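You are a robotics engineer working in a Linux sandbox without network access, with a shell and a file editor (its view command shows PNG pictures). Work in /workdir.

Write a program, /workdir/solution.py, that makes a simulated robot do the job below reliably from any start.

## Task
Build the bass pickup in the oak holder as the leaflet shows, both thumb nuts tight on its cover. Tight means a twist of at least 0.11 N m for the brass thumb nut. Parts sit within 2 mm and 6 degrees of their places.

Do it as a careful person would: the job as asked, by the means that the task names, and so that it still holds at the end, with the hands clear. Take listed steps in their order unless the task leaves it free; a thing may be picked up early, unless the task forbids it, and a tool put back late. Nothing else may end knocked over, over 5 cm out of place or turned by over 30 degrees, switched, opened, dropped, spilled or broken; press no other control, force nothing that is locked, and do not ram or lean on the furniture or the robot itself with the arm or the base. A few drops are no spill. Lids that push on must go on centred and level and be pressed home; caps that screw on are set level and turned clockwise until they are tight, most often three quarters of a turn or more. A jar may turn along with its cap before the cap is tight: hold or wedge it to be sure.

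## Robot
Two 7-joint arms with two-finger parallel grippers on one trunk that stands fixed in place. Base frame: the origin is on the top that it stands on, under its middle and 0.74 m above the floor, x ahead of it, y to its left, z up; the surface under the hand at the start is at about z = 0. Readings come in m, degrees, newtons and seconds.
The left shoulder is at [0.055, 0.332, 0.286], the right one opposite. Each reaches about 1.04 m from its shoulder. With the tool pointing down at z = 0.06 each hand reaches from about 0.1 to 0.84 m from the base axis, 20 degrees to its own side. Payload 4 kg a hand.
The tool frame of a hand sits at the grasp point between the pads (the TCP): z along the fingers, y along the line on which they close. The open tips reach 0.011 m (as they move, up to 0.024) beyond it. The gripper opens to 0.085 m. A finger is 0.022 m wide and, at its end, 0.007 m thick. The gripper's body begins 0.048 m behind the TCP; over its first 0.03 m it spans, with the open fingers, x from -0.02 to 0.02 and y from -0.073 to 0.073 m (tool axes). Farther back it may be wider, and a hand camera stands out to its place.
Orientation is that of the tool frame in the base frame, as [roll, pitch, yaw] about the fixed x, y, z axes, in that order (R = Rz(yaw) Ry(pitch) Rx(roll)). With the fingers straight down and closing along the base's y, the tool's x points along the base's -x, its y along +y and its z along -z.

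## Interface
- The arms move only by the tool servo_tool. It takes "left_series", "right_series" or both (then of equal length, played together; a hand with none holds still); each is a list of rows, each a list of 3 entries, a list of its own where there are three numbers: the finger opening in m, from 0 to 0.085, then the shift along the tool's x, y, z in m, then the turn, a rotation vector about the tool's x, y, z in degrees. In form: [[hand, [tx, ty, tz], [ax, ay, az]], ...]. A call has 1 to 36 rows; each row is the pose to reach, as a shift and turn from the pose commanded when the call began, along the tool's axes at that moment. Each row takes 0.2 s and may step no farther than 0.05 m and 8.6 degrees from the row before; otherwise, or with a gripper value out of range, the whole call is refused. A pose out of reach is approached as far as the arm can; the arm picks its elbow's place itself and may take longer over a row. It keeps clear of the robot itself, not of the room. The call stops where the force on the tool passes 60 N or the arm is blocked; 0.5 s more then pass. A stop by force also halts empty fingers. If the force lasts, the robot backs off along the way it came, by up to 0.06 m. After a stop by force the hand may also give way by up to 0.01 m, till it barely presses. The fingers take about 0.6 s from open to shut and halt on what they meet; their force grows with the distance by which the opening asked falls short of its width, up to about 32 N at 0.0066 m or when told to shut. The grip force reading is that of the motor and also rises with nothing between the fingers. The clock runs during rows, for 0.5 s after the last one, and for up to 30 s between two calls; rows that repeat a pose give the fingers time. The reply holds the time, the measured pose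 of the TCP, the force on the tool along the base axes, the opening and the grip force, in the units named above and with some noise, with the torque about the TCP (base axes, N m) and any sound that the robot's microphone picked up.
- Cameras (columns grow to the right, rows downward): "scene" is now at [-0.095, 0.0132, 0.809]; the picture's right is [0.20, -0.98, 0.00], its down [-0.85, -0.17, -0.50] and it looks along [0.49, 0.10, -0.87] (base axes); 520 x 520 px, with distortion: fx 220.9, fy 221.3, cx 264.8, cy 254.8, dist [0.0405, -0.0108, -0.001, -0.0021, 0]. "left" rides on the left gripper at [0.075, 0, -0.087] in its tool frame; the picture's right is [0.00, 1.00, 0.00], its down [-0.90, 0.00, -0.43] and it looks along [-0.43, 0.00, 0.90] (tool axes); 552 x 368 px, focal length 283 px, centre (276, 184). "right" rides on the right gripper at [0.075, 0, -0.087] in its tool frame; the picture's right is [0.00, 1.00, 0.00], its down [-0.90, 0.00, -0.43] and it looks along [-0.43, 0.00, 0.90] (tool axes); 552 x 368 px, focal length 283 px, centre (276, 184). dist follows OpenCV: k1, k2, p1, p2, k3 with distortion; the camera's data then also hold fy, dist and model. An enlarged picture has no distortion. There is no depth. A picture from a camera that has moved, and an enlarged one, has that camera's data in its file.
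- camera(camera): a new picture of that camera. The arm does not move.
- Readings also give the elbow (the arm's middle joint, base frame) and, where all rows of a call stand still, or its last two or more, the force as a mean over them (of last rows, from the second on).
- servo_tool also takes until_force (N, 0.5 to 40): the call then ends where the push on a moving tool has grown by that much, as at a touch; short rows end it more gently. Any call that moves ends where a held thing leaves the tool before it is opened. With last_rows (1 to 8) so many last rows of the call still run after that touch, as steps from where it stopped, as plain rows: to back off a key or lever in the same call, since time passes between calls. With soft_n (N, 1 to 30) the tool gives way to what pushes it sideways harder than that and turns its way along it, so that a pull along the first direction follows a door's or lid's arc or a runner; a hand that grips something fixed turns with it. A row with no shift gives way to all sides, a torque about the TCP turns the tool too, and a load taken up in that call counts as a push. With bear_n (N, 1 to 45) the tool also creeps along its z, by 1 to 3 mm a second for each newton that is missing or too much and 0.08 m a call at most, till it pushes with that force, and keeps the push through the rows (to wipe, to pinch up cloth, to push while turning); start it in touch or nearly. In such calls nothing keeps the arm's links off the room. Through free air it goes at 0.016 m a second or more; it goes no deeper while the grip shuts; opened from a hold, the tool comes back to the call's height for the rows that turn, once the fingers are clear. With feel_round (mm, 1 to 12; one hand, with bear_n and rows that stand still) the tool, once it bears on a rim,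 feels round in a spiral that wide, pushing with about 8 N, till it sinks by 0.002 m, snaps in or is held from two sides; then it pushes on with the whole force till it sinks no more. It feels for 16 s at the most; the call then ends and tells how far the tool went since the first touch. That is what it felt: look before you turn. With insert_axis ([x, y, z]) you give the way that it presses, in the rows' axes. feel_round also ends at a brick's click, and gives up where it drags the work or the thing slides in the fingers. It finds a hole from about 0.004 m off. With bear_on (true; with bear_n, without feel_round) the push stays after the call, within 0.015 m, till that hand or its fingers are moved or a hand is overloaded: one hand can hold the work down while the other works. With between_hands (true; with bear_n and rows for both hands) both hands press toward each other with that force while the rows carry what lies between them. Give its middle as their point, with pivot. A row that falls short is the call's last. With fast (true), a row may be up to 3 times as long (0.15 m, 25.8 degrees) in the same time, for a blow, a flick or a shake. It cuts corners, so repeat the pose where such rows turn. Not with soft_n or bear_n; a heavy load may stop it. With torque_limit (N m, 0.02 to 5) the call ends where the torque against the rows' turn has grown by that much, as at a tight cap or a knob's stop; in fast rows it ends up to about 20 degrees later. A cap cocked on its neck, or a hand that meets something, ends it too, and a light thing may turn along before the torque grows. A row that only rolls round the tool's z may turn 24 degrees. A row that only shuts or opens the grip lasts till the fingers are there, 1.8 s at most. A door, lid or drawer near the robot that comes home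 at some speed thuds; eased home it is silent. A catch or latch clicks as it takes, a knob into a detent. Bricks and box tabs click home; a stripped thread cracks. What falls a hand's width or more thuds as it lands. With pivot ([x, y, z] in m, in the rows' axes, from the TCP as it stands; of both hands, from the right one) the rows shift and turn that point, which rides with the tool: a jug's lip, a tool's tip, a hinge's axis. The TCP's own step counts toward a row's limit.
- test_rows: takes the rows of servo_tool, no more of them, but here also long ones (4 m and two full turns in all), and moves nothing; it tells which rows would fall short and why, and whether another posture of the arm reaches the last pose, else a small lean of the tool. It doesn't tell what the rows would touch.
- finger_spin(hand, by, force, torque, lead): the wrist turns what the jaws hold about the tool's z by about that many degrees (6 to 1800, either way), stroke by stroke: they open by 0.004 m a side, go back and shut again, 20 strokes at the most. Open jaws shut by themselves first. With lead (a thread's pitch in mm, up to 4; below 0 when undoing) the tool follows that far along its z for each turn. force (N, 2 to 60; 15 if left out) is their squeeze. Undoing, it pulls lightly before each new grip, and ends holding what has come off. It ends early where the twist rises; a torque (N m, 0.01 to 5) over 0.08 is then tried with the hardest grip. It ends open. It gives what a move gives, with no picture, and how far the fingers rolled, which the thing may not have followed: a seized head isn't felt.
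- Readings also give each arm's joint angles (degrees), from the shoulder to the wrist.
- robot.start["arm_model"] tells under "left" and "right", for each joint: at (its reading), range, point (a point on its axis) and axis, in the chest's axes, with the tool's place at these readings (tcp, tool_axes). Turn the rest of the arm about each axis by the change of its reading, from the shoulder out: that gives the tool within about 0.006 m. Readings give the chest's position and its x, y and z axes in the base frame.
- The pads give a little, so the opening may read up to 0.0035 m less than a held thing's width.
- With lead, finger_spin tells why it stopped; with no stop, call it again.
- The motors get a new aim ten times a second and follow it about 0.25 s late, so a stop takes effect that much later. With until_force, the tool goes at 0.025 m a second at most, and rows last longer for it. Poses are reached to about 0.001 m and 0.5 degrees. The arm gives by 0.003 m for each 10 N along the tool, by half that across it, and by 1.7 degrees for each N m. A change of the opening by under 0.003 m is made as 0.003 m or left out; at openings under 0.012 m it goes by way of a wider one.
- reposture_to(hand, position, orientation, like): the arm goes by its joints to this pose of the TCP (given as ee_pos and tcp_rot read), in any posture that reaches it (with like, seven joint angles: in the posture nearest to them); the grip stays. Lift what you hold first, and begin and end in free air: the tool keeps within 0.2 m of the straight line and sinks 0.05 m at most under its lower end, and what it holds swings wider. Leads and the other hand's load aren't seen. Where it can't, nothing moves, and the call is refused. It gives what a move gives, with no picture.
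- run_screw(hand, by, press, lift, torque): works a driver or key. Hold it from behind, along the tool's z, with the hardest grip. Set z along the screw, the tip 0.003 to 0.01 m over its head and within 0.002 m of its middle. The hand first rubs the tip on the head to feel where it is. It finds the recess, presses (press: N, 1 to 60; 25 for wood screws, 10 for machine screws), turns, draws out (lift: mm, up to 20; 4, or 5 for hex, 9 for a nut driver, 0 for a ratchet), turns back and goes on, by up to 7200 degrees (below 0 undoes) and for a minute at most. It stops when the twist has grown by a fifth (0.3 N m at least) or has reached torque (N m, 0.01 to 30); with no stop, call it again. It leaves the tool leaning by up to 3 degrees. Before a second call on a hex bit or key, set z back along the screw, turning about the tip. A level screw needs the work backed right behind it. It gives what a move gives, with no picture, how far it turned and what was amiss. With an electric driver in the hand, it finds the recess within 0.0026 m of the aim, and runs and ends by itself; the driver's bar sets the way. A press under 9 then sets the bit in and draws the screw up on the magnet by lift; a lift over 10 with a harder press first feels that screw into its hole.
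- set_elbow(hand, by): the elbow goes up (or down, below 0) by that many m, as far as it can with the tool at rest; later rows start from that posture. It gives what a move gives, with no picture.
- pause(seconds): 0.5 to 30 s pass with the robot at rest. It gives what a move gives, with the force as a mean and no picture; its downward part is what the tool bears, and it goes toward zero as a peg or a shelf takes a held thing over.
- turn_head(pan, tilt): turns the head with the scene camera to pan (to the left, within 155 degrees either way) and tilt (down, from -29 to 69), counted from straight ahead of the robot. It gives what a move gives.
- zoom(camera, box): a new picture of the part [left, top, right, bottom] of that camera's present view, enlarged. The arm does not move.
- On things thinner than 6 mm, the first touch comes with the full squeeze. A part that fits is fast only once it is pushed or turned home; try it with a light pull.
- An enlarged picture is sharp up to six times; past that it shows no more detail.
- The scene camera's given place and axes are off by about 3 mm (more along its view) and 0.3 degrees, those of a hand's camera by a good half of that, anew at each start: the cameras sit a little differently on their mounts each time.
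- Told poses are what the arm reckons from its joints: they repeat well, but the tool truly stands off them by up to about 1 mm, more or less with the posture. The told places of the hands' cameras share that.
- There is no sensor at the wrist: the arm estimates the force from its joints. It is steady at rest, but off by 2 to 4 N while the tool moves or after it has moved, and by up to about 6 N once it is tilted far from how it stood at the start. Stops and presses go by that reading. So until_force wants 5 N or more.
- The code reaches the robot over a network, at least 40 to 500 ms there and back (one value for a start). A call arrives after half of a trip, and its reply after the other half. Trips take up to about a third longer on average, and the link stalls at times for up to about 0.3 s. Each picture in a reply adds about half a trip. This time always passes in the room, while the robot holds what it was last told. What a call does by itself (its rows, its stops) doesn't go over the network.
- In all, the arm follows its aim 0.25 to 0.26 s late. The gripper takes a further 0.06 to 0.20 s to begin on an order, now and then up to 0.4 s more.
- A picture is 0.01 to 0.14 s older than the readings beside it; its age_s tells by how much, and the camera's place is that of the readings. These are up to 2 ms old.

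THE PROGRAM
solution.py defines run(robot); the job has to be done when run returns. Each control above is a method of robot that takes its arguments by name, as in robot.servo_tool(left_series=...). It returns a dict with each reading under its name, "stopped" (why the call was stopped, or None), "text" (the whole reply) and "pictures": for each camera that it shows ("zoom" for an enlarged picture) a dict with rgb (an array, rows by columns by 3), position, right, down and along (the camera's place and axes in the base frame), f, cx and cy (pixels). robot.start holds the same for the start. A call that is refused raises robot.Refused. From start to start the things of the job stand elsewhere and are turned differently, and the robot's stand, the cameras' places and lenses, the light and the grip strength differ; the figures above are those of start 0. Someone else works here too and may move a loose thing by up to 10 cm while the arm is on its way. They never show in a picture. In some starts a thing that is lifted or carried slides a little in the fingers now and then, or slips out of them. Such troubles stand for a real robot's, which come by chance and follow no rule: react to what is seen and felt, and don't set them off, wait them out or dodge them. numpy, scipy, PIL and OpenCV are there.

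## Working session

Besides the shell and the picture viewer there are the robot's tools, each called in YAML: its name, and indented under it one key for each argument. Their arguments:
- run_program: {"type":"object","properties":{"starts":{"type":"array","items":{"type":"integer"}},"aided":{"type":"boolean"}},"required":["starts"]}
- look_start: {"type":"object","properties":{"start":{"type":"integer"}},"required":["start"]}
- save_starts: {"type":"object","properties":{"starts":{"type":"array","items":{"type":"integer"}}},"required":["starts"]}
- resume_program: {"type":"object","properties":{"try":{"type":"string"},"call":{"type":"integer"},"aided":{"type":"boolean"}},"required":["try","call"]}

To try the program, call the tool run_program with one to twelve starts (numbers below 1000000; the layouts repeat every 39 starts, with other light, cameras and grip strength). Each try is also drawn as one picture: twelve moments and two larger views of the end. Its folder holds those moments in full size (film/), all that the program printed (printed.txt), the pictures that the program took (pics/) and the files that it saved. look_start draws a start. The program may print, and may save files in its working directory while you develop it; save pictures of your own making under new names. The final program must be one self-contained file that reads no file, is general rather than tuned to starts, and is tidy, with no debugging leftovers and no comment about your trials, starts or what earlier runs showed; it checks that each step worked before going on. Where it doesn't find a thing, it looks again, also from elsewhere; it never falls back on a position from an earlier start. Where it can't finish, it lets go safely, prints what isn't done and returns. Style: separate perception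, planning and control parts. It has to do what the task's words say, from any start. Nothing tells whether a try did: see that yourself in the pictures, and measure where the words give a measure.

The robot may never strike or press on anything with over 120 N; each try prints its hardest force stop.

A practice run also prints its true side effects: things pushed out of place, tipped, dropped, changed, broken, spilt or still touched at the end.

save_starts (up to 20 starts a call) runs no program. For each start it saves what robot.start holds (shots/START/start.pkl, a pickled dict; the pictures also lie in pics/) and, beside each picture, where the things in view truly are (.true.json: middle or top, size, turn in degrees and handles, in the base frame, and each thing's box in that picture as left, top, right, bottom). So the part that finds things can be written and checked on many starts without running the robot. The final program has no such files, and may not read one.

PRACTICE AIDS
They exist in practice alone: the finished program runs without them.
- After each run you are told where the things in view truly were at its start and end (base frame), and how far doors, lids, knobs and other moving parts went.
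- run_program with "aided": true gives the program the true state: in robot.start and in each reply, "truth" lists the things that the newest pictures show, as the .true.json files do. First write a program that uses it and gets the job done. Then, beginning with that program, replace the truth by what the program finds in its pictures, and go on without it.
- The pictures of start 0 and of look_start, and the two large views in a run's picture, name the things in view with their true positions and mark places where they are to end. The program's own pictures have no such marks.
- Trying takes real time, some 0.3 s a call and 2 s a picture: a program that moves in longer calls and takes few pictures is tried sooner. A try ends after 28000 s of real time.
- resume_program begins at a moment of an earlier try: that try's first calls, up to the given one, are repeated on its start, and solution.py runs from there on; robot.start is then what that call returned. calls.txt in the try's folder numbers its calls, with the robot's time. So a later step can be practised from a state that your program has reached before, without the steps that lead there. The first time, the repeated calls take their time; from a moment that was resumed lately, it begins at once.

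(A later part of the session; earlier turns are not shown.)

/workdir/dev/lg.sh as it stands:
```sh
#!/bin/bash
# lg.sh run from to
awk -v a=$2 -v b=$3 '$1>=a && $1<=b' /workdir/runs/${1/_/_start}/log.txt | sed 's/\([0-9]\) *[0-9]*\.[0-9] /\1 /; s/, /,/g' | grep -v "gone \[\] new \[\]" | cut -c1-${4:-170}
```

run_program:
  starts: [2,7,12,17,18,20,3,5,8,9,11,13]
  aided: true

```text
start 2: the program ran to its end; ended at 1296 s after 476 calls; force stops 0; side effects: none; picture: runs/022_start2/film.png
truly, at the start (base frame, m): pickup base plate middle [0.436, -0.105, 0.019], turned 111.0 degrees; bar magnet middle [0.448, 0.124, 0.003], turned 164.0 degrees; wound coil middle [0.426, 0.051, 0.007], turned 156.0 degrees; bar magnet middle [0.48, -0.255, 0.003], turned 18.0 degrees; wound coil middle [0.48, 0.373, 0.007], turned -138.0 degrees; steel pole middle [0.423, 0.253, 0.01], turned -176.0 degrees; steel pole middle [0.336, 0.315, 0.01], turned 94.0 degrees; steel pole middle [0.19, 0.232, 0.01], turned -170.0 degrees; steel pole middle [0.381, 0.188, 0.01], turned 85.0 degrees; steel pole middle [0.246, 0.101, 0.01], turned -161.0 degrees; steel pole middle [0.451, 0.142, 0.005], turned 162.0 degrees; steel pole middle [0.249, 0.07, 0.01], turned -102.0 degrees; steel pole middle [0.368, 0.327, 0.01], turned 39.0 degrees; steel pole middle [0.337, 0.219, 0.01], turned -156.0 degrees; pickup cover middle [0.245, -0.157, 0.012], turned -102.0 degrees; brass thumb nut middle [0.21, 0.128, 0.006], turned 141.0 degrees
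truly, at the end (base frame, m): pickup base plate middle [0.334, 0.077, 0.035], turned 90.0 degrees; bar magnet middle [0.322, 0.078, 0.024], turned 90.0 degrees; wound coil middle [0.346, 0.078, 0.035], turned 90.0 degrees; wound coil middle [0.323, 0.078, 0.035], turned 90.0 degrees; steel pole middle [0.323, 0.042, 0.037], turned 169.0 degrees; steel pole middle [0.323, 0.06, 0.037], turned 101.0 degrees; steel pole middle [0.323, 0.096, 0.037], turned -102.0 degrees; steel pole middle [0.346, 0.078, 0.037], turned 73.0 degrees; steel pole middle [0.346, 0.06, 0.037], turned -167.0 degrees; steel pole middle [0.323, 0.114, 0.037], turned 11.0 degrees; steel pole middle [0.346, 0.042, 0.037], turned -146.0 degrees; steel pole middle [0.323, 0.078, 0.037], turned 24.0 degrees; steel pole middle [0.346, 0.096, 0.037], turned 167.0 degrees; steel pole middle [0.346, 0.114, 0.037], turned 79.0 degrees; pickup cover middle [0.334, 0.078, 0.033], turned -90.0 degrees; brass thumb nut middle [0.334, 0.013, 0.051], turned 3.0 degrees
The pickup is built and both thumb nuts are tight.
setbacks: 48 fingers did not get hold of magnet; 54 magnet cannot be got at; 64 fingers did not get hold of magnet (3)
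real time 1098 cpu 112

start 7: the program ran to its end; ended at 990 s after 396 calls; force stops 0; side effects: none; picture: runs/022_start7/film.png
truly, at the start (base frame, m): pickup base plate middle [0.239, 0.078, 0.019], turned 88.0 degrees; bar magnet middle [0.206, 0.272, 0.003], turned -7.0 degrees; wound coil middle [0.434, 0.356, 0.007], turned 86.0 degrees; bar magnet middle [0.423, 0.147, 0.003], turned -116.0 degrees; wound coil middle [0.167, 0.379, 0.007], turned -51.0 degrees; steel pole middle [0.431, 0.268, 0.01], turned -96.0 degrees; steel pole middle [0.324, 0.546, 0.01], turned 19.0 degrees; steel pole middle [0.36, 0.509, 0.01], turned -124.0 degrees; steel pole middle [0.43, 0.46, 0.01], turned 139.0 degrees; steel pole middle [0.26, 0.212, 0.01], turned 43.0 degrees; steel pole middle [0.365, 0.407, 0.01], turned 148.0 degrees; pickup cover middle [0.359, -0.023, 0.012], turned 173.0 degrees; brass thumb nut middle [0.447, 0.074, 0.006], turned 139.0 degrees; burnt valve middle [0.296, -0.151, 0.063], turned -105.0 degrees; output valve middle [0.242, -0.151, 0.063], turned -62.0 degrees; burnt valve middle [0.296, -0.215, 0.063], turned -55.0 degrees
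truly, at the end (base frame, m): pickup base plate middle [0.335, 0.276, 0.035], turned 90.0 degrees; wound coil middle [0.347, 0.276, 0.035], turned 90.0 degrees; bar magnet middle [0.323, 0.277, 0.024], turned -90.0 degrees; wound coil middle [0.323, 0.277, 0.035], turned 90.0 degrees; steel pole middle [0.347, 0.24, 0.037], turned -168.0 degrees; steel pole middle [0.347, 0.312, 0.037], turned 10.0 degrees; steel pole middle [0.347, 0.294, 0.037], turned -148.0 degrees; steel pole middle [0.347, 0.276, 0.037], turned 124.0 degrees; steel pole middle [0.323, 0.241, 0.037], turned 122.0 degrees; steel pole middle [0.347, 0.258, 0.037], turned 130.0 degrees; pickup cover middle [0.359, -0.023, 0.012], turned 173.0 degrees
Giving up: the near pole 5 could not be put in: the pole cannot be got at.
Not done: near pole 5, cover, right thumb nut, left thumb nut.
setbacks: 241 pole has gone from its place; 317 pole cannot be got at; 323 pole cannot be got at (13)
real time 930 cpu 209

start 12: the program ran to its end; ended at 1399 s after 511 calls; force stops 0; side effects: none; picture: runs/022_start12/film.png
truly, at the start (base frame, m): pickup base plate middle [0.161, 0.113, 0.019], turned 88.0 degrees; bar magnet middle [0.475, 0.368, 0.003], turned 82.0 degrees; wound coil middle [0.061, 0.478, 0.007], turned -85.0 degrees; bar magnet middle [0.404, 0.116, 0.003], turned 69.0 degrees; wound coil middle [0.402, 0.448, 0.007], turned -89.0 degrees; steel pole middle [0.323, 0.504, 0.01], turned -146.0 degrees; steel pole middle [0.451, 0.291, 0.01], turned 150.0 degrees; steel pole middle [0.223, 0.34, 0.01], turned 136.0 degrees; steel pole middle [0.447, 0.205, 0.01], turned -122.0 degrees; steel pole middle [0.442, 0.57, 0.01], turned -77.0 degrees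; steel pole middle [0.252, 0.388, 0.01], turned -67.0 degrees; steel pole middle [0.448, 0.249, 0.01], turned -158.0 degrees; steel pole middle [0.451, 0.342, 0.005], turned 84.0 degrees; pickup cover middle [0.291, 0.031, 0.012], turned 80.0 degrees; brass thumb nut middle [0.269, 0.162, 0.006], turned -161.0 degrees; brass thumb nut middle [0.39, 0.22, 0.006], turned -113.0 degrees
truly, at the end (base frame, m): pickup base plate middle [0.334, 0.277, 0.035], turned 90.0 degrees; bar magnet middle [0.322, 0.278, 0.024], turned 91.0 degrees; wound coil middle [0.322, 0.277, 0.035], turned -90.0 degrees; bar magnet middle [0.346, 0.278, 0.024], turned 91.0 degrees; wound coil middle [0.346, 0.277, 0.035], turned -89.0 degrees; steel pole middle [0.346, 0.295, 0.037], turned -167.0 degrees; steel pole middle [0.347, 0.26, 0.037], turned 136.0 degrees; steel pole middle [0.323, 0.277, 0.037], turned -169.0 degrees; steel pole middle [0.323, 0.241, 0.037], turned -147.0 degrees; steel pole middle [0.346, 0.278, 0.037], turned -124.0 degrees; steel pole middle [0.346, 0.313, 0.037], turned -97.0 degrees; steel pole middle [0.323, 0.26, 0.037], turned -56.0 degrees; steel pole middle [0.347, 0.241, 0.037], turned 158.0 degrees; steel pole middle [0.323, 0.295, 0.037], turned -123.0 degrees; steel pole middle [0.322, 0.313, 0.037], turned -134.0 degrees; pickup cover middle [0.334, 0.277, 0.033], turned 90.0 degrees
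The pickup is built and both thumb nuts are tight.
setbacks: 102 coil has gone from its place; 300 pole has gone from its place (2)
real time 1221 cpu 127

start 17: the program ran to its end; ended at 1541 s after 523 calls; force stops 0; side effects: none; picture: runs/022_start17/film.png
truly, at the start (base frame, m): pickup base plate middle [0.135, 0.008, 0.019], turned -79.0 degrees; bar magnet middle [0.246, 0.029, 0.003], turned -49.0 degrees; wound coil middle [0.143, 0.2, 0.007], turned 168.0 degrees; bar magnet middle [0.472, -0.21, 0.003], turned -140.0 degrees; wound coil middle [0.424, -0.039, 0.007], turned 77.0 degrees; steel pole middle [0.427, 0.281, 0.01], turned 121.0 degrees; steel pole middle [0.346, 0.232, 0.01], turned 144.0 degrees; steel pole middle [0.432, 0.106, 0.01], turned 71.0 degrees; steel pole middle [0.412, 0.147, 0.01], turned 66.0 degrees; steel pole middle [0.441, 0.208, 0.01], turned -128.0 degrees; steel pole middle [0.471, 0.128, 0.01], turned -167.0 degrees; steel pole middle [0.385, 0.32, 0.01], turned -95.0 degrees; steel pole middle [0.432, 0.053, 0.01], turned -57.0 degrees; pickup cover middle [0.283, -0.115, 0.012], turned -105.0 degrees; brass thumb nut middle [0.364, 0.28, 0.006], turned 45.0 degrees; brass thumb nut middle [0.475, 0.096, 0.006], turned -160.0 degrees
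truly, at the end (base frame, m): pickup base plate middle [0.334, 0.077, 0.035], turned -90.0 degrees; wound coil middle [0.323, 0.077, 0.035], turned -90.0 degrees; wound coil middle [0.346, 0.077, 0.035], turned 90.0 degrees; steel pole middle [0.322, 0.059, 0.037], turned -12.0 degrees; steel pole middle [0.322, 0.077, 0.037], turned 11.0 degrees; steel pole middle [0.347, 0.113, 0.037], turned 145.0 degrees; steel pole middle [0.346, 0.059, 0.037], turned 80.0 degrees; steel pole middle [0.323, 0.113, 0.037], turned 79.0 degrees; steel pole middle [0.323, 0.04, 0.037], turned -114.0 degrees; steel pole middle [0.346, 0.077, 0.037], turned 168.0 degrees; steel pole middle [0.347, 0.094, 0.037], turned 171.0 degrees; steel pole middle [0.323, 0.094, 0.037], turned -125.0 degrees; steel pole middle [0.346, 0.041, 0.037], turned 33.0 degrees; pickup cover middle [0.335, 0.076, 0.033], turned -90.0 degrees; brass thumb nut middle [0.334, 0.141, 0.051], turned 62.0 degrees; brass thumb nut middle [0.334, 0.013, 0.051], turned 58.0 degrees
The pickup is built and both thumb nuts are tight.
setbacks: 157 right arm was stopped on its way; 157 pole has slipped out of fingers; 312 left arm was stopped on its way (6)
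real time 1307 cpu 126

start 18: the program ran to its end; ended at 1720 s after 537 calls; force stops 0; side effects: none; picture: runs/022_start18/film.png
truly, at the start (base frame, m): pickup base plate middle [0.193, -0.054, 0.019], turned 60.0 degrees; bar magnet middle [0.399, 0.177, 0.003], turned -140.0 degrees; wound coil middle [0.079, 0.458, 0.007], turned -148.0 degrees; bar magnet middle [0.333, 0.068, 0.003], turned -101.0 degrees; wound coil middle [0.385, 0.306, 0.007], turned 167.0 degrees; steel pole middle [0.3, 0.406, 0.01], turned 32.0 degrees; steel pole middle [0.413, 0.419, 0.01], turned 157.0 degrees; steel pole middle [0.335, 0.366, 0.01], turned 12.0 degrees; steel pole middle [0.275, 0.369, 0.01], turned -90.0 degrees; steel pole middle [0.157, 0.271, 0.01], turned 150.0 degrees; steel pole middle [0.225, 0.235, 0.01], turned -22.0 degrees; steel pole middle [0.269, 0.505, 0.01], turned 128.0 degrees; steel pole middle [0.228, 0.072, 0.01], turned -29.0 degrees; pickup cover middle [0.415, -0.116, 0.012], turned -142.0 degrees; brass thumb nut middle [0.44, 0.061, 0.006], turned -44.0 degrees; brass thumb nut middle [0.162, 0.152, 0.006], turned 138.0 degrees
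truly, at the end (base frame, m): pickup base plate middle [0.284, 0.178, 0.035], turned 90.0 degrees; bar magnet middle [0.272, 0.178, 0.024], turned -89.0 degrees; wound coil middle [0.272, 0.177, 0.035], turned -89.0 degrees; bar magnet middle [0.296, 0.178, 0.024], turned -90.0 degrees; wound coil middle [0.296, 0.178, 0.035], turned 90.0 degrees; steel pole middle [0.296, 0.214, 0.037], turned -10.0 degrees; steel pole middle [0.296, 0.196, 0.037], turned 21.0 degrees; steel pole middle [0.296, 0.178, 0.037], turned -11.0 degrees; steel pole middle [0.273, 0.178, 0.037], turned -92.0 degrees; steel pole middle [0.272, 0.213, 0.037], turned 134.0 degrees; steel pole middle [0.273, 0.16, 0.037], turned -108.0 degrees; steel pole middle [0.272, 0.196, 0.037], turned -63.0 degrees; steel pole middle [0.297, 0.142, 0.037], turned 56.0 degrees; pickup cover middle [0.285, 0.177, 0.033], turned -90.0 degrees; brass thumb nut middle [0.285, 0.114, 0.051], turned -16.0 degrees; brass thumb nut middle [0.284, 0.242, 0.051], turned 163.0 degrees
The pickup is built and both thumb nuts are tight.
setbacks: 60 fingers did not get hold of magnet (1)
real time 1382 cpu 150

start 20: the program ran to its end; ended at 2369 s after 817 calls; force stops 0; side effects: none; picture: runs/022_start20/film.png
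truly, at the start (base frame, m): pickup base plate middle [0.112, -0.082, 0.019], turned -180.0 degrees; bar magnet middle [0.185, 0.225, 0.003], turned -45.0 degrees; wound coil middle [0.047, 0.442, 0.007], turned 127.0 degrees; bar magnet middle [0.384, 0.059, 0.003], turned -49.0 degrees; wound coil middle [0.443, 0.513, 0.007], turned 38.0 degrees; steel pole middle [0.391, 0.298, 0.01], turned 85.0 degrees; steel pole middle [0.332, 0.524, 0.01], turned 1.0 degrees; steel pole middle [0.269, 0.058, 0.01], turned -103.0 degrees; steel pole middle [0.34, 0.377, 0.01], turned 6.0 degrees; steel pole middle [0.427, 0.354, 0.01], turned -162.0 degrees; steel pole middle [0.342, 0.277, 0.01], turned -35.0 degrees; pickup cover middle [0.274, -0.051, 0.012], turned 112.0 degrees; brass thumb nut middle [0.359, 0.334, 0.006], turned -159.0 degrees; pickup leaflet middle [0.57, 0.225, 0.133], turned -90.0 degrees; pole block middle [0.209, 0.442, 0.006], turned -90.0 degrees; burnt valve middle [0.246, -0.201, 0.063], turned -105.0 degrees
truly, at the end (base frame, m): pickup base plate middle [0.284, 0.227, 0.035], turned 90.0 degrees; wound coil middle [0.273, 0.228, 0.035], turned -90.0 degrees; wound coil middle [0.297, 0.228, 0.035], turned -90.0 degrees; steel pole middle [0.273, 0.21, 0.037], turned 57.0 degrees; steel pole middle [0.273, 0.228, 0.037], turned -145.0 degrees; steel pole middle [0.297, 0.21, 0.037], turned 76.0 degrees; steel pole middle [0.273, 0.192, 0.037], turned -33.0 degrees; steel pole middle [0.297, 0.227, 0.037], turned -78.0 degrees; steel pole middle [0.272, 0.246, 0.037], turned 34.0 degrees; steel pole middle [0.272, 0.264, 0.037], turned 101.0 degrees; steel pole middle [0.296, 0.264, 0.037], turned -11.0 degrees; steel pole middle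 [0.296, 0.246, 0.037], turned 170.0 degrees; steel pole middle [0.297, 0.192, 0.037], turned -123.0 degrees; pickup cover middle [0.285, 0.227, 0.033], turned 90.0 degrees; brass thumb nut middle [0.285, 0.163, 0.051], turned 12.0 degrees; brass thumb nut middle [0.284, 0.291, 0.051], turned 153.0 degrees
The pickup is built and both thumb nuts are tight.
setbacks: 302 pole has gone from its place; 323 pole cannot be got at; 345 pole cannot be got at (13)
real time 1903 cpu 387

start 3: the program ran to its end; ended at 1444 s after 482 calls; force stops 0; side effects: none; picture: runs/022_start3/film.png
truly, at the start (base frame, m): pickup base plate middle [0.133, 0.059, 0.019], turned -133.0 degrees; bar magnet middle [0.438, 0.047, 0.003], turned 22.0 degrees; wound coil middle [0.388, 0.427, 0.007], turned -87.0 degrees; bar magnet middle [0.429, -0.058, 0.003], turned 37.0 degrees; wound coil middle [0.481, 0.467, 0.007], turned -55.0 degrees; steel pole middle [0.438, 0.198, 0.01], turned 177.0 degrees; steel pole middle [0.369, 0.304, 0.01], turned 143.0 degrees; steel pole middle [0.333, 0.379, 0.01], turned -7.0 degrees; steel pole middle [0.395, 0.118, 0.01], turned -77.0 degrees; steel pole middle [0.325, 0.321, 0.01], turned 144.0 degrees; steel pole middle [0.277, 0.123, 0.01], turned 152.0 degrees; pickup cover middle [0.307, -0.034, 0.012], turned -83.0 degrees; brass thumb nut middle [0.399, 0.255, 0.006], turned -177.0 degrees; pole block middle [0.259, 0.392, 0.006], turned -90.0 degrees; pickup leaflet middle [0.618, 0.177, 0.133], turned -90.0 degrees; burnt valve middle [0.296, -0.251, 0.063], turned -105.0 degrees
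truly, at the end (base frame, m): pickup base plate middle [0.334, 0.177, 0.035], turned -90.0 degrees; wound coil middle [0.345, 0.177, 0.035], turned -90.0 degrees; wound coil middle [0.321, 0.177, 0.035], turned -90.0 degrees; steel pole middle [0.345, 0.177, 0.037], turned 172.0 degrees; steel pole middle [0.321, 0.213, 0.037], turned -111.0 degrees; steel pole middle [0.345, 0.195, 0.037], turned 123.0 degrees; steel pole middle [0.321, 0.141, 0.037], turned -34.0 degrees; steel pole middle [0.321, 0.195, 0.037], turned -82.0 degrees; steel pole middle [0.345, 0.213, 0.037], turned 123.0 degrees; pickup cover middle [0.334, 0.176, 0.033], turned -90.0 degrees; brass thumb nut middle [0.333, 0.113, 0.051], turned -6.0 degrees; brass thumb nut middle [0.334, 0.241, 0.051], turned 18.0 degrees
The pickup is built and both thumb nuts are tight.
setbacks: 49 fingers did not get hold of magnet (1)
real time 1256 cpu 123

start 5: the program ran to its end; ended at 1510 s after 527 calls; force stops 0; side effects: none; picture: runs/022_start5/film.png
truly, at the start (base frame, m): pickup base plate middle [0.219, -0.183, 0.019], turned 12.0 degrees; bar magnet middle [0.251, -0.069, 0.003], turned -108.0 degrees; wound coil middle [0.163, 0.13, 0.007], turned -104.0 degrees; bar magnet middle [0.45, 0.171, 0.003], turned -99.0 degrees; wound coil middle [0.392, 0.282, 0.007], turned 57.0 degrees; steel pole middle [0.433, 0.095, 0.01], turned 156.0 degrees; steel pole middle [0.482, 0.291, 0.01], turned 71.0 degrees; steel pole middle [0.211, 0.199, 0.01], turned 21.0 degrees; steel pole middle [0.148, 0.338, 0.01], turned -86.0 degrees; steel pole middle [0.395, 0.064, 0.01], turned -120.0 degrees; steel pole middle [0.243, 0.157, 0.01], turned -6.0 degrees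; steel pole middle [0.169, 0.291, 0.01], turned 47.0 degrees; steel pole middle [0.136, 0.364, 0.01], turned -121.0 degrees; steel pole middle [0.214, 0.131, 0.01], turned 35.0 degrees; steel pole middle [0.397, 0.172, 0.01], turned -124.0 degrees; pickup cover middle [0.439, -0.116, 0.012], turned 58.0 degrees
truly, at the end (base frame, m): pickup base plate middle [0.334, 0.077, 0.035], turned 90.0 degrees; bar magnet middle [0.322, 0.076, 0.024], turned -90.0 degrees; wound coil middle [0.322, 0.076, 0.035], turned -90.0 degrees; bar magnet middle [0.346, 0.076, 0.024], turned -90.0 degrees; wound coil middle [0.346, 0.076, 0.035], turned 90.0 degrees; steel pole middle [0.322, 0.04, 0.037], turned -55.0 degrees; steel pole middle [0.346, 0.094, 0.037], turned 18.0 degrees; steel pole middle [0.322, 0.094, 0.037], turned 11.0 degrees; steel pole middle [0.346, 0.04, 0.037], turned 169.0 degrees; steel pole middle [0.322, 0.076, 0.037], turned -168.0 degrees; steel pole middle [0.322, 0.058, 0.037], turned 102.0 degrees; steel pole middle [0.322, 0.112, 0.037], turned -167.0 degrees; steel pole middle [0.346, 0.112, 0.037], turned -34.0 degrees; steel pole middle [0.346, 0.076, 0.037], turned -101.0 degrees; pickup cover middle [0.334, 0.076, 0.033], turned 90.0 degrees; brass thumb nut middle [0.333, 0.013, 0.051], turned -63.0 degrees
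The pickup is built and both thumb nuts are tight.
setbacks: 181 pole has slipped out of fingers; 328 right arm was stopped on its way; 329 pole has slipped out of fingers (3)
real time 1334 cpu 131

start 8: the program ran to its end; ended at 1222 s after 447 calls; force stops 0; side effects: none; picture: runs/022_start8/film.png
truly, at the start (base frame, m): pickup base plate middle [0.248, 0.319, 0.019], turned 113.0 degrees; bar magnet middle [0.247, 0.459, 0.003], turned -65.0 degrees; wound coil middle [0.24, 0.574, 0.007], turned 15.0 degrees; bar magnet middle [0.485, 0.211, 0.003], turned 47.0 degrees; wound coil middle [0.064, 0.634, 0.007], turned 111.0 degrees; steel pole middle [0.401, 0.555, 0.01], turned -152.0 degrees; steel pole middle [0.141, 0.528, 0.01], turned -55.0 degrees; steel pole middle [0.464, 0.509, 0.01], turned -69.0 degrees; steel pole middle [0.369, 0.726, 0.01], turned 2.0 degrees; steel pole middle [0.407, 0.353, 0.01], turned -170.0 degrees; steel pole middle [0.495, 0.543, 0.01], turned 59.0 degrees; steel pole middle [0.116, 0.715, 0.01], turned -95.0 degrees; steel pole middle [0.474, 0.589, 0.01], turned 44.0 degrees; steel pole middle [0.163, 0.766, 0.01], turned -135.0 degrees; steel pole middle [0.148, 0.559, 0.01], turned 80.0 degrees; pickup cover middle [0.462, 0.4, 0.012], turned -86.0 degrees
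truly, at the end (base frame, m): pickup base plate middle [0.334, 0.477, 0.035], turned -90.0 degrees; bar magnet middle [0.322, 0.476, 0.024], turned -90.0 degrees; wound coil middle [0.347, 0.476, 0.035], turned -90.0 degrees; wound coil middle [0.322, 0.476, 0.035], turned 90.0 degrees; steel pole middle [0.347, 0.441, 0.037], turned 127.0 degrees; steel pole middle [0.322, 0.512, 0.037], turned -33.0 degrees; steel pole middle [0.347, 0.458, 0.037], turned -79.0 degrees; steel pole middle [0.323, 0.44, 0.037], turned -31.0 degrees; steel pole middle [0.347, 0.476, 0.037], turned -145.0 degrees; steel pole middle [0.347, 0.494, 0.037], turned 133.0 degrees; steel pole middle [0.323, 0.458, 0.037], turned -106.0 degrees; steel pole middle [0.346, 0.512, 0.037], turned 79.0 degrees; steel pole middle [0.323, 0.476, 0.037], turned -166.0 degrees; steel pole middle [0.322, 0.494, 0.037], turned 102.0 degrees; pickup cover middle [0.334, 0.476, 0.033], turned -90.0 degrees; brass thumb nut middle [0.334, 0.541, 0.051], turned -62.0 degrees
The pickup is built and both thumb nuts are tight.
setbacks:  (0)
real time 1111 cpu 116

start 9: the program ran to its end; ended at 1484 s after 506 calls; force stops 0; side effects: none; picture: runs/022_start9/film.png
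truly, at the start (base frame, m): pickup base plate middle [0.178, -0.206, 0.019], turned 7.0 degrees; bar magnet middle [0.433, 0.016, 0.003], turned 114.0 degrees; wound coil middle [0.405, 0.268, 0.007], turned -86.0 degrees; bar magnet middle [0.435, -0.167, 0.003], turned -99.0 degrees; wound coil middle [0.456, 0.143, 0.007], turned -111.0 degrees; steel pole middle [0.359, 0.361, 0.01], turned -18.0 degrees; steel pole middle [0.43, -0.013, 0.01], turned 58.0 degrees; steel pole middle [0.484, 0.048, 0.01], turned -141.0 degrees; steel pole middle [0.32, 0.23, 0.01], turned -161.0 degrees; pickup cover middle [0.347, -0.176, 0.012], turned 90.0 degrees; brass thumb nut middle [0.409, -0.098, 0.006], turned 155.0 degrees; pickup leaflet middle [0.618, 0.077, 0.133], turned -90.0 degrees; burnt valve middle [0.296, -0.351, 0.063], turned -105.0 degrees; pole block middle [0.259, 0.292, 0.006], turned -90.0 degrees; output valve middle [0.242, -0.351, 0.063], turned -62.0 degrees; burnt valve middle [0.296, -0.415, 0.063], turned -55.0 degrees
truly, at the end (base frame, m): pickup base plate middle [0.334, 0.077, 0.035], turned 90.0 degrees; bar magnet middle [0.346, 0.077, 0.024], turned 90.0 degrees; wound coil middle [0.322, 0.077, 0.035], turned -91.0 degrees; bar magnet middle [0.322, 0.077, 0.024], turned -90.0 degrees; wound coil middle [0.346, 0.076, 0.035], turned -90.0 degrees; steel pole middle [0.346, 0.113, 0.037], turned -55.0 degrees; steel pole middle [0.322, 0.077, 0.037], turned -147.0 degrees; steel pole middle [0.346, 0.04, 0.037], turned 129.0 degrees; steel pole middle [0.322, 0.059, 0.037], turned 87.0 degrees; steel pole middle [0.346, 0.095, 0.037], turned -79.0 degrees; steel pole middle [0.322, 0.095, 0.037], turned -106.0 degrees; steel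 pole middle [0.346, 0.077, 0.037], turned 169.0 degrees; steel pole middle [0.322, 0.113, 0.037], turned 146.0 degrees; pickup cover middle [0.334, 0.076, 0.033], turned 90.0 degrees; brass thumb nut middle [0.334, 0.141, 0.051], turned -149.0 degrees
The pickup is built and both thumb nuts are tight.
setbacks: 34 left arm was stopped on its way; 35 base plate has slipped out of fingers; 98 fingers did not get hold of coil (6)
real time 1288 cpu 137

start 11: the program ran to its end; ended at 1414 s after 469 calls; force stops 0; side effects: none; picture: runs/022_start11/film.png
truly, at the start (base frame, m): pickup base plate middle [0.19, 0.003, 0.019], turned -97.0 degrees; bar magnet middle [0.317, -0.057, 0.003], turned -110.0 degrees; bar magnet middle [0.416, 0.061, 0.003], turned 126.0 degrees; wound coil middle [0.483, 0.558, 0.007], turned -44.0 degrees; steel pole middle [0.261, 0.321, 0.01], turned -119.0 degrees; steel pole middle [0.437, 0.407, 0.01], turned -42.0 degrees; steel pole middle [0.379, 0.439, 0.01], turned -164.0 degrees; steel pole middle [0.319, 0.438, 0.01], turned -81.0 degrees; steel pole middle [0.399, 0.408, 0.01], turned 150.0 degrees; steel pole middle [0.265, 0.601, 0.01], turned 152.0 degrees; pickup cover middle [0.447, 0.229, 0.012], turned 115.0 degrees; brass thumb nut middle [0.253, 0.156, 0.006], turned -123.0 degrees; brass thumb nut middle [0.341, 0.024, 0.006], turned -156.0 degrees; burnt valve middle [0.296, -0.151, 0.063], turned -105.0 degrees; output valve middle [0.242, -0.151, 0.063], turned -62.0 degrees; pole block middle [0.259, 0.492, 0.006], turned -90.0 degrees
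truly, at the end (base frame, m): pickup base plate middle [0.334, 0.277, 0.035], turned -90.0 degrees; wound coil middle [0.322, 0.276, 0.035], turned 90.0 degrees; bar magnet middle [0.322, 0.277, 0.024], turned 90.0 degrees; wound coil middle [0.346, 0.276, 0.035], turned -90.0 degrees; steel pole middle [0.323, 0.276, 0.037], turned -169.0 degrees; steel pole middle [0.346, 0.24, 0.037], turned 168.0 degrees; steel pole middle [0.322, 0.24, 0.037], turned -79.0 degrees; steel pole middle [0.323, 0.258, 0.037], turned -176.0 degrees; steel pole middle [0.347, 0.312, 0.037], turned -147.0 degrees; steel pole middle [0.347, 0.294, 0.037], turned 89.0 degrees; steel pole middle [0.323, 0.312, 0.037], turned 56.0 degrees; steel pole middle [0.347, 0.276, 0.037], turned -147.0 degrees; steel pole middle [0.323, 0.294, 0.037], turned 123.0 degrees; pickup cover middle [0.334, 0.276, 0.033], turned 89.0 degrees; brass thumb nut middle [0.333, 0.213, 0.051], turned 138.0 degrees; brass thumb nut middle [0.335, 0.341, 0.051], turned -100.0 degrees
The pickup is built and both thumb nuts are tight.
setbacks: 48 magnet has slipped out of fingers (1)
real time 1201 cpu 117

start 13: the program ran to its end; ended at 1369 s after 488 calls; force stops 0; side effects: none; picture: runs/022_start13/film.png
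truly, at the start (base frame, m): pickup base plate middle [0.41, -0.166, 0.019], turned 84.0 degrees; bar magnet middle [0.439, -0.01, 0.003], turned -121.0 degrees; wound coil middle [0.351, 0.265, 0.007], turned 87.0 degrees; bar magnet middle [0.32, -0.156, 0.003], turned 80.0 degrees; wound coil middle [0.451, 0.33, 0.007], turned 157.0 degrees; steel pole middle [0.381, 0.401, 0.01], turned 15.0 degrees; steel pole middle [0.435, 0.095, 0.01], turned 30.0 degrees; steel pole middle [0.162, 0.338, 0.01], turned -4.0 degrees; steel pole middle [0.422, 0.4, 0.01], turned 56.0 degrees; steel pole middle [0.386, -0.024, 0.01], turned -45.0 degrees; steel pole middle [0.475, 0.132, 0.01], turned -98.0 degrees; steel pole middle [0.198, 0.218, 0.01], turned -85.0 degrees; steel pole middle [0.433, 0.234, 0.01], turned -67.0 degrees; steel pole middle [0.208, 0.165, 0.01], turned 26.0 degrees; pickup cover middle [0.201, -0.182, 0.012], turned 103.0 degrees; brass thumb nut middle [0.393, 0.245, 0.006], turned 146.0 degrees
truly, at the end (base frame, m): pickup base plate middle [0.334, 0.077, 0.035], turned 90.0 degrees; bar magnet middle [0.346, 0.076, 0.024], turned -91.0 degrees; wound coil middle [0.346, 0.076, 0.035], turned 90.0 degrees; wound coil middle [0.322, 0.076, 0.035], turned 89.0 degrees; steel pole middle [0.323, 0.076, 0.037], turned -12.0 degrees; steel pole middle [0.323, 0.112, 0.037], turned 101.0 degrees; steel pole middle [0.322, 0.094, 0.037], turned 101.0 degrees; steel pole middle [0.322, 0.058, 0.037], turned 33.0 degrees; steel pole middle [0.346, 0.04, 0.037], turned 56.0 degrees; steel pole middle [0.346, 0.058, 0.037], turned -124.0 degrees; steel pole middle [0.346, 0.112, 0.037], turned -78.0 degrees; steel pole middle [0.346, 0.076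, 0.037], turned -102.0 degrees; steel pole middle [0.346, 0.094, 0.037], turned 78.0 degrees; pickup cover middle [0.334, 0.076, 0.033], turned 89.0 degrees; brass thumb nut middle [0.334, 0.141, 0.051], turned 124.0 degrees
The pickup is built and both thumb nuts are tight.
setbacks: 123 pole has slipped out of fingers (1)
real time 1223 cpu 120
```

```bash
cd /workdir; export OMP_NUM_THREADS=1 OPENBLAS_NUM_THREADS=1; for s in 2 3 18 9 17 20; do echo "== $s: $(grep SETBACK runs/022_start$s/log.txt | sed 's/ *\([0-9]*\) *[0-9.]* !! SETBACK/\1/; s/the //g' | tr '\n' ';' | cut -c1-900)"; done; echo; dev/lg.sh 022_7 310 340 200 | head -30; dev/lg.sh 022_2 42 70 200 | grep -v "register\|held"
```

```text
== 2: 48 far magnet fingers did not get hold of magnet;54 far magnet magnet cannot be got at;64 far magnet fingers did not get hold of magnet;
== 3: 49 far magnet fingers did not get hold of magnet;
== 18: 60 far magnet fingers did not get hold of magnet;
== 9: 34 base plate left arm was stopped on its way;35 base plate base plate has slipped out of fingers;98 far coil fingers did not get hold of coil;307 near pole 5 pole has gone from its place;361 cover right arm was stopped on its way;361 cover cover has slipped out of fingers;
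== 17: 157 far pole 3 right arm was stopped on its way;157 far pole 3 pole has slipped out of fingers;312 near pole 5 left arm was stopped on its way;312 near pole 5 pole has slipped out of fingers;323 near pole 5 pole has slipped out of fingers;340 near pole 5 pole has gone from its place;
== 20: 302 near pole 3 pole has gone from its place;323 near pole 3 pole cannot be got at;345 near pole 3 pole cannot be got at;369 near pole 3 pole cannot be got at;442 near pole 4 fingers did not get hold of pole;464 near pole 4 pole cannot be got at;476 near pole 4 pole cannot be got at;501 near pole 4 pole cannot be got at;521 near pole 4 pole cannot be got at;545 near pole 4 pole cannot be got at;592 near pole 5 pole has gone from its place;615 near pole 5 pole cannot be got at;623 near pole 5 pole has gone from its place;

 310 lower 0.2 err [0.1 0.5] z 79.4
 311 held [-0.1,0.1,0.0,0.1,0.5,-0.0] s0.79
 311 register s0.63 d=[-0.0,0.0,-0.0,-0.0,0.0,0.1]
 311 remeasure near coil off=[0.0,0.3,0.0,-0.0,-0.0,-0.2]
 313 lower 0.5 err [0.1 0.3] z 66.2
 313 insert near pole 4 True
 314 attempt == near pole 4 open
 317 register s0.49 d=[0.1,0.0,-0.2,0.0,-0.0,0.1]
 317 inspect True [-0.0,-0.3,1.2,0.2,-0.0,-0.0] s0.99
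 317 remeasure near pole 4 off=[0.6,-0.3,0.0,0.0,0.0,-0.0]
 317 attempt == near pole 4 done
 317 fetching [None,None]
 317 fetching [None,None]
 317 !! SETBACK near pole 5 the pole cannot be got at
 322 look_at [[56.9,411.6,9.5],210] -> view
 322 observe gone [] new ['pole@[56.4,412.7,9.5] h-0 up1.00 s0.59']
 322 attempt == near pole 5 open
 323 fetching [None,None]
 323 fetching [None,None]
 323 !! SETBACK near pole 5 the pole cannot be got at
 325 look_at [[56.4,412.7,9.5],210] -> view
 325 observe gone [] new ['pole@[56.0,412.4,9.5] h-0 up1.00 s0.52']
 325 attempt == near pole 5 open
 326 fetching [None,None]
 326 fetching [None,None]
 326 !! SETBACK near pole 5 the pole cannot be got at
 328 look_at [[56.0,412.4,9.5],210] -> view
 328 observe gone [] new ['pole@[55.9,412.2,9.5] h-0 up1.00 s0.60']
 328 attempt == near pole 5 open
 331 look_at [[173.9,357.3,8.0]] -> view
  42 inspect True [0.9,-0.5,-0.0,0.0,-0.0,0.2] s0.47
  42 remeasure base plate off=[0.8,-0.5,-0.0,0.0,-0.0,0.2]
  42 attempt == base plate done
  42 fetching [magnet@[480.9,-256.3,3.3] h19 up1.00 s0.98,Move(right [480.9,-256.3,27.3] tilt0 yaw19 gap31 c4.8)]
  44 fetching [magnet@[479.9,-254.8,3.4] h19 up1.00 s0.77,Move(right [479.9,-254.8,27.4] tilt0 yaw19 gap31 c3.4)]
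  46 lower -0.4 err [ 0.  -0.3] z 27.0
  48 !! SETBACK far magnet the fingers did not get hold of the magnet
  52 look_at [[479.9,-254.8,3.4],210] -> view
  52 observe gone [] new ['magnet@[553.4,-256.1,28.5] h22 up0.84 s0.91']
  52 attempt == far magnet open
  52 fetching [magnet@[447.6,125.0,3.2] h164 up1.00 s0.68,Move(right [424.5,131.7,27.3] tilt0 yaw-16 gap31 c4.7)]
  54 observe gone [] new ['pole@[470.6,45.9,6.6] h167 up0.00 s0.49','pole@[487.5,115.5,11.2] h-99 up-0.00 s0.54']
  54 fetching [None,None]
  54 !! SETBACK far magnet the magnet cannot be got at
  56 look_at [[447.5,125.2,3.3],210] -> view
  56 observe gone ['pole@[470.6,45.9,6.6] h167 up0.00 s0.49','pole@[487.5,115.5,11.2] h-99 up-0.00 s0.54'] new ['magnet@[448.0,124.6,3.2] h164 up1.00 s0.68']
  56 attempt == far magnet open
  56 fetching [magnet@[553.4,-256.1,28.5] h22 up0.84 s0.91,Move(right [553.4,-256.1,52.6] tilt0 yaw19 gap31 c2.7)]
  60 observe gone [] new ['magnet@[558.0,-256.4,3.3] h19 up1.00 s0.68']
  60 fetching [magnet@[552.1,-257.6,25.1] h21 up0.84 s0.62,Move(right [552.1,-257.6,49.1] tilt0 yaw19 gap31 c2.2)]
  62 lower 0.2 err [-0.3 -0.5] z 49.3
  64 !! SETBACK far magnet the fingers did not get hold of the magnet
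  68 look_at [[552.1,-257.6,25.1],210] -> view
  68 attempt == far magnet open
  68 fetching [magnet@[558.7,-256.2,3.3] h19 up1.00 s0.61,Move(right [558.7,-256.2,27.4] tilt0 yaw19 gap31 c4.1)]
  70 fetching [magnet@[558.4,-256.0,3.4] h19 up1.00 s0.79,Move(right [558.4,-256.0,27.4] tilt0 yaw19 gap31 c3.5)]
```

```bash
cd /workdir; export OMP_NUM_THREADS=1 OPENBLAS_NUM_THREADS=1; dev/lg.sh 022_20 295 700 210 | grep "fetching\|SETBACK\|drag\|setting_down\|observe\|done" | sed 's/fetching //; s/observe //' | cut -c1-175 | uniq -f1 | head -90
```

```text
 300 attempt == near pole 2 done
 300 [pole@[125.3,458.5,9.5] h0 up1.00 s0.78,Move(left [137.0,461.7,30.0] tilt-30 yaw15 gap18 c10.6)]
 302 gone ['pole@[125.3,458.5,9.5] h0 up1.00 s0.78','pole@[152.0,432.9,9.5] h-0 up1.00 s0.42'] new []
 302 !! SETBACK near pole 3 the pole has gone from its place
 304 [pole@[153.3,422.1,9.5] h-0 up1.00 s0.62,Move(right [163.7,416.0,30.0] tilt-30 yaw-30 gap14 c21.0)]
 311 [pole@[154.2,421.3,9.5] h0 up1.00 s0.88,Move(left [166.3,421.3,30.0] tilt-30 yaw0 gap25 c9.8)]
 317 [pole@[153.0,422.1,9.5] h0 up1.00 s0.86,Move(right [163.5,416.0,29.9] tilt30 yaw150 gap14 c20.8)]
 323 [pole@[154.5,421.6,9.5] h-0 up1.00 s0.71,Move(left [166.6,421.6,30.0] tilt-30 yaw-0 gap25 c9.8)]
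 323 !! SETBACK near pole 3 the pole cannot be got at
 325 gone [] new ['pole@[154.9,421.6,9.5] h0 up1.00 s0.72']
 325 [pole@[149.4,234.7,4.7] h45 up0.00 s0.85,Move(left [152.8,231.3,35.5] tilt-35 yaw-45 gap0 c6.0 stroke [-35. -61.])]
 331 [pole@[146.8,234.6,4.7] h45 up0.00 s0.76,Move(left [150.2,231.2,35.5] tilt-35 yaw-45 gap0 c4.9 stroke [-35. -61.])]
 335 drag [pole@[111.4,174.0,4.7] h45 up0.00 s0.76,Move(left [150.2,231.2,35.5] tilt-35 yaw-45 gap0 c4.9 stroke [-35. -61.])] -> None
 339 gone ['pole@[111.4,174.0,4.7] h45 up0.00 s0.76'] new ['pole@[142.8,231.2,4.7] h45 up0.00 s0.80']
 339 [pole@[171.2,503.9,9.5] h0 up1.00 s0.79,Move(left [175.9,502.6,45.0] tilt-35 yaw-15 gap0 c6.1 stroke [-27. -22.])]
 341 [pole@[169.3,505.1,9.5] h-0 up1.00 s0.54,Move(left [171.6,505.1,31.8] tilt-20 yaw-0 gap25 c16.2)]
 343 [pole@[169.6,504.9,9.5] h0 up1.00 s0.54,Move(left [174.3,503.6,45.0] tilt-35 yaw-15 gap0 c5.7 stroke [-18. -30.])]
 345 [pole@[169.2,505.1,9.5] h-0 up1.00 s0.62,Move(left [171.4,505.1,31.8] tilt-20 yaw-0 gap25 c15.9)]
 345 !! SETBACK near pole 3 the pole cannot be got at
 349 gone [] new ['pole@[170.1,505.8,9.5] h0 up1.00 s0.78']
 349 [pole@[153.2,423.2,9.5] h0 up1.00 s0.61,Move(right [163.7,417.2,30.0] tilt30 yaw150 gap14 c21.5)]
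 357 [pole@[155.4,421.0,9.5] h0 up1.00 s0.66,Move(left [167.5,421.0,30.0] tilt-30 yaw0 gap25 c11.7)]
 363 [pole@[153.0,422.3,9.5] h-0 up1.00 s0.73,Move(right [163.5,416.2,30.0] tilt30 yaw150 gap14 c21.1)]
 369 [pole@[154.5,421.6,9.5] h-0 up1.00 s0.80,Move(left [166.6,421.6,30.0] tilt-30 yaw-0 gap25 c11.1)]
 369 !! SETBACK near pole 3 the pole cannot be got at
 371 gone [] new ['pole@[154.7,421.4,9.5] h0 up1.00 s0.72']
 371 [pole@[145.9,231.9,4.7] h45 up0.00 s0.87,Move(left [149.3,228.5,35.5] tilt-35 yaw-45 gap0 c6.0 stroke [-35. -61.])]
 379 [pole@[142.8,232.8,4.7] h45 up0.00 s0.78,Move(left [146.2,229.4,35.5] tilt-35 yaw-45 gap0 c5.0 stroke [-35. -61.])]
 383 drag [pole@[108.1,172.3,4.7] h45 up0.00 s0.78,Move(left [146.2,229.4,35.5] tilt-35 yaw-45 gap0 c5.0 stroke [-35. -61.])] -> None
 387 gone ['pole@[108.1,172.3,4.7] h45 up0.00 s0.78'] new ['pole@[139.1,222.4,4.7] h57 up0.00 s0.83']
 387 [pole@[139.1,222.4,4.7] h57 up0.00 s0.83,Move(right [133.5,213.8,27.3] tilt25 yaw57 gap25 c12.3)]
 392 [pole@[140.9,222.7,4.7] h54 up0.00 s0.85,Move(right [134.9,214.4,27.3] tilt25 yaw54 gap25 c10.8)]
 396 setting_down Move(right [174.4,166.1,27.3] tilt25 yaw-0 gap21 c5.0)
 401 [pole@[184.1,166.1,4.7] h162 up-0.00 s1.00,Move(right [168.1,166.1,24.3] tilt52 yaw0 gap25 c5.3)]
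 403 [pole@[183.5,167.5,4.7] h3 up0.00 s0.89,Move(right [167.4,166.7,24.3] tilt52 yaw3 gap25 c4.8)]
 407 setting_down Move(right [201.6,156.3,26.2] tilt-38 yaw-30 gap21 c6.2)
 415 [pole@[183.9,166.1,9.5] h-30 up1.00 s1.00,Move(right [183.9,166.1,33.3] tilt0 yaw-0 gap25 c8.4)]
 417 [pole@[185.8,166.2,9.5] h0 up1.00 s0.68,Move(right [185.8,166.2,33.2] tilt0 yaw0 gap25 c7.8)]
 432 attempt == near pole 3 done
 432 [pole@[171.0,503.9,9.5] h-0 up1.00 s0.74,Move(left [175.6,502.6,45.0] tilt-35 yaw-15 gap0 c6.3 stroke [-18. -30.])]
 437 [pole@[169.3,505.0,9.5] h-0 up1.00 s0.58,Move(left [171.6,505.0,31.8] tilt20 yaw180 gap25 c18.3)]
 440 [pole@[169.4,505.6,9.5] h-0 up1.00 s0.84,Move(left [171.7,505.6,31.8] tilt20 yaw180 gap18 c17.7)]
 442 !! SETBACK near pole 4 the fingers did not get hold of the pole
 446 gone [] new ['pole@[169.9,505.8,9.5] h0 up1.00 s0.67']
 446 [pole@[153.0,423.0,9.5] h0 up1.00 s0.66,Move(right [163.5,417.0,30.0] tilt-30 yaw-30 gap14 c23.1)]
 453 [pole@[154.2,421.3,9.5] h0 up1.00 s0.89,Move(left [166.3,421.4,29.9] tilt-30 yaw0 gap25 c14.2)]
 459 [pole@[152.9,422.3,9.5] h0 up1.00 s0.76,Move(right [163.4,416.3,30.0] tilt-30 yaw-30 gap14 c22.9)]
 464 [pole@[154.4,421.4,9.5] h0 up1.00 s0.89,Move(left [166.5,421.4,30.0] tilt-30 yaw0 gap25 c14.2)]
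 464 !! SETBACK near pole 4 the pole cannot be got at
 467 gone [] new ['pole@[154.5,421.4,9.5] h0 up1.00 s0.77']
 467 [pole@[170.7,504.0,9.5] h-0 up1.00 s0.87,Move(left [175.4,502.8,45.0] tilt-35 yaw-15 gap0 c6.3 stroke [-18. -30.])]
 472 [pole@[169.0,505.0,9.5] h-0 up1.00 s0.60,Move(left [171.3,505.0,31.8] tilt-20 yaw-0 gap25 c16.3)]
 474 [pole@[169.5,504.8,9.5] h0 up1.00 s0.58,Move(left [174.1,503.5,45.0] tilt-35 yaw-15 gap0 c5.7 stroke [-18. -30.])]
 476 [pole@[169.2,505.1,9.5] h-0 up1.00 s0.64,Move(left [171.5,505.1,31.8] tilt-20 yaw-0 gap25 c16.5)]
 476 !! SETBACK near pole 4 the pole cannot be got at
 480 gone [] new ['pole@[169.8,506.1,9.5] h0 up1.00 s0.66']
 485 [pole@[153.2,423.4,9.5] h0 up1.00 s0.63,Move(right [163.6,417.3,30.0] tilt-30 yaw-30 gap14 c26.0)]
 490 [pole@[154.0,421.3,9.5] h0 up1.00 s0.86,Move(left [166.1,421.3,30.0] tilt-30 yaw0 gap25 c13.7)]
 496 [pole@[153.4,422.4,9.5] h0 up1.00 s0.78,Move(right [163.9,416.4,30.0] tilt-30 yaw-30 gap14 c26.2)]
 501 [pole@[154.1,421.5,9.5] h0 up1.00 s0.91,Move(left [166.2,421.5,30.0] tilt-30 yaw0 gap25 c13.7)]
 501 !! SETBACK near pole 4 the pole cannot be got at
 504 gone [] new ['pole@[154.4,421.2,9.5] h0 up1.00 s0.76']
 511 [pole@[171.3,503.8,9.5] h-0 up1.00 s0.71,Move(left [175.9,502.5,45.0] tilt-35 yaw-15 gap0 c6.2 stroke [-27. -22.])]
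 517 [pole@[169.3,504.9,9.5] h-0 up1.00 s0.59,Move(left [171.6,504.9,31.8] tilt-20 yaw-0 gap25 c21.4)]
 519 [pole@[169.4,505.1,9.5] h-0 up1.00 s0.53,Move(left [174.1,503.9,45.0] tilt-35 yaw-15 gap0 c5.7 stroke [-18. -30.])]
 521 [pole@[169.0,505.2,9.5] h-0 up1.00 s0.58,Move(left [171.3,505.1,31.8] tilt-20 yaw-0 gap25 c21.1)]
 521 !! SETBACK near pole 4 the pole cannot be got at
 525 gone [] new ['pole@[169.1,505.8,9.5] h0 up1.00 s0.81']
 531 [pole@[153.9,420.8,9.5] h0 up1.00 s0.79,Move(left [166.0,420.8,30.0] tilt-30 yaw0 gap25 c13.3)]
 534 [pole@[153.1,422.2,9.5] h-0 up1.00 s0.83,Move(right [163.5,416.2,30.0] tilt-30 yaw-30 gap14 c22.9)]
 539 [pole@[154.4,421.2,9.5] h0 up1.00 s0.89,Move(left [166.5,421.3,29.9] tilt-30 yaw0 gap25 c13.2)]
 545 [pole@[152.8,422.3,9.5] h-0 up1.00 s0.84,Move(right [163.3,416.3,29.9] tilt-30 yaw-30 gap18 c21.6)]
 545 !! SETBACK near pole 4 the pole cannot be got at
 547 gone [] new ['pole@[152.9,422.5,9.5] h-0 up1.00 s0.69']
 551 [pole@[169.4,505.2,9.5] h0 up1.00 s0.51,Move(left [171.7,505.2,31.7] tilt-20 yaw0 gap14 c20.2)]
 553 [pole@[169.4,504.8,9.5] h-0 up1.00 s0.59,Move(left [171.7,504.8,31.7] tilt-20 yaw-0 gap18 c17.6)]
 563 setting_down Move(left [343.3,83.6,31.0] tilt-20 yaw-120 gap21 c1.1)
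 573 [pole@[345.4,86.1,9.5] h-120 up1.00 s0.81,Move(left [342.4,83.1,32.9] tilt10 yaw45 gap25 c8.7)]
 575 gone [] new ['pole@[293.1,126.6,9.5] h87 up0.00 s0.55']
 575 [pole@[345.2,86.3,9.5] h0 up1.00 s0.59,Move(left [342.2,83.4,32.8] tilt10 yaw45 gap25 c8.1)]
 590 attempt == near pole 4 done
 590 [pole@[293.1,126.6,9.5] h87 up0.00 s0.55,Move(left [292.7,116.4,32.1] tilt25 yaw88 gap25 c10.8)]
 592 gone ['pole@[293.1,126.6,9.5] h87 up0.00 s0.55'] new []
 592 !! SETBACK near pole 5 the pole has gone from its place
 598 [pole@[153.1,423.5,9.5] h-0 up1.00 s0.57,Move(right [163.6,417.4,30.0] tilt-30 yaw-30 gap14 c22.7)]
 604 [pole@[154.1,421.4,9.5] h0 up1.00 s0.92,Move(left [166.2,421.4,29.9] tilt-30 yaw0 gap25 c13.3)]
 609 [pole@[153.1,422.3,9.5] h-0 up1.00 s0.81,Move(right [163.5,416.3,30.0] tilt-30 yaw-30 gap14 c22.5)]
 615 [pole@[154.3,421.1,9.5] h0 up1.00 s0.96,Move(left [166.4,421.1,29.9] tilt-30 yaw0 gap25 c13.3)]
 615 !! SETBACK near pole 5 the pole cannot be got at
 618 gone [] new ['pole@[154.8,421.8,9.5] h0 up1.00 s0.77']
```

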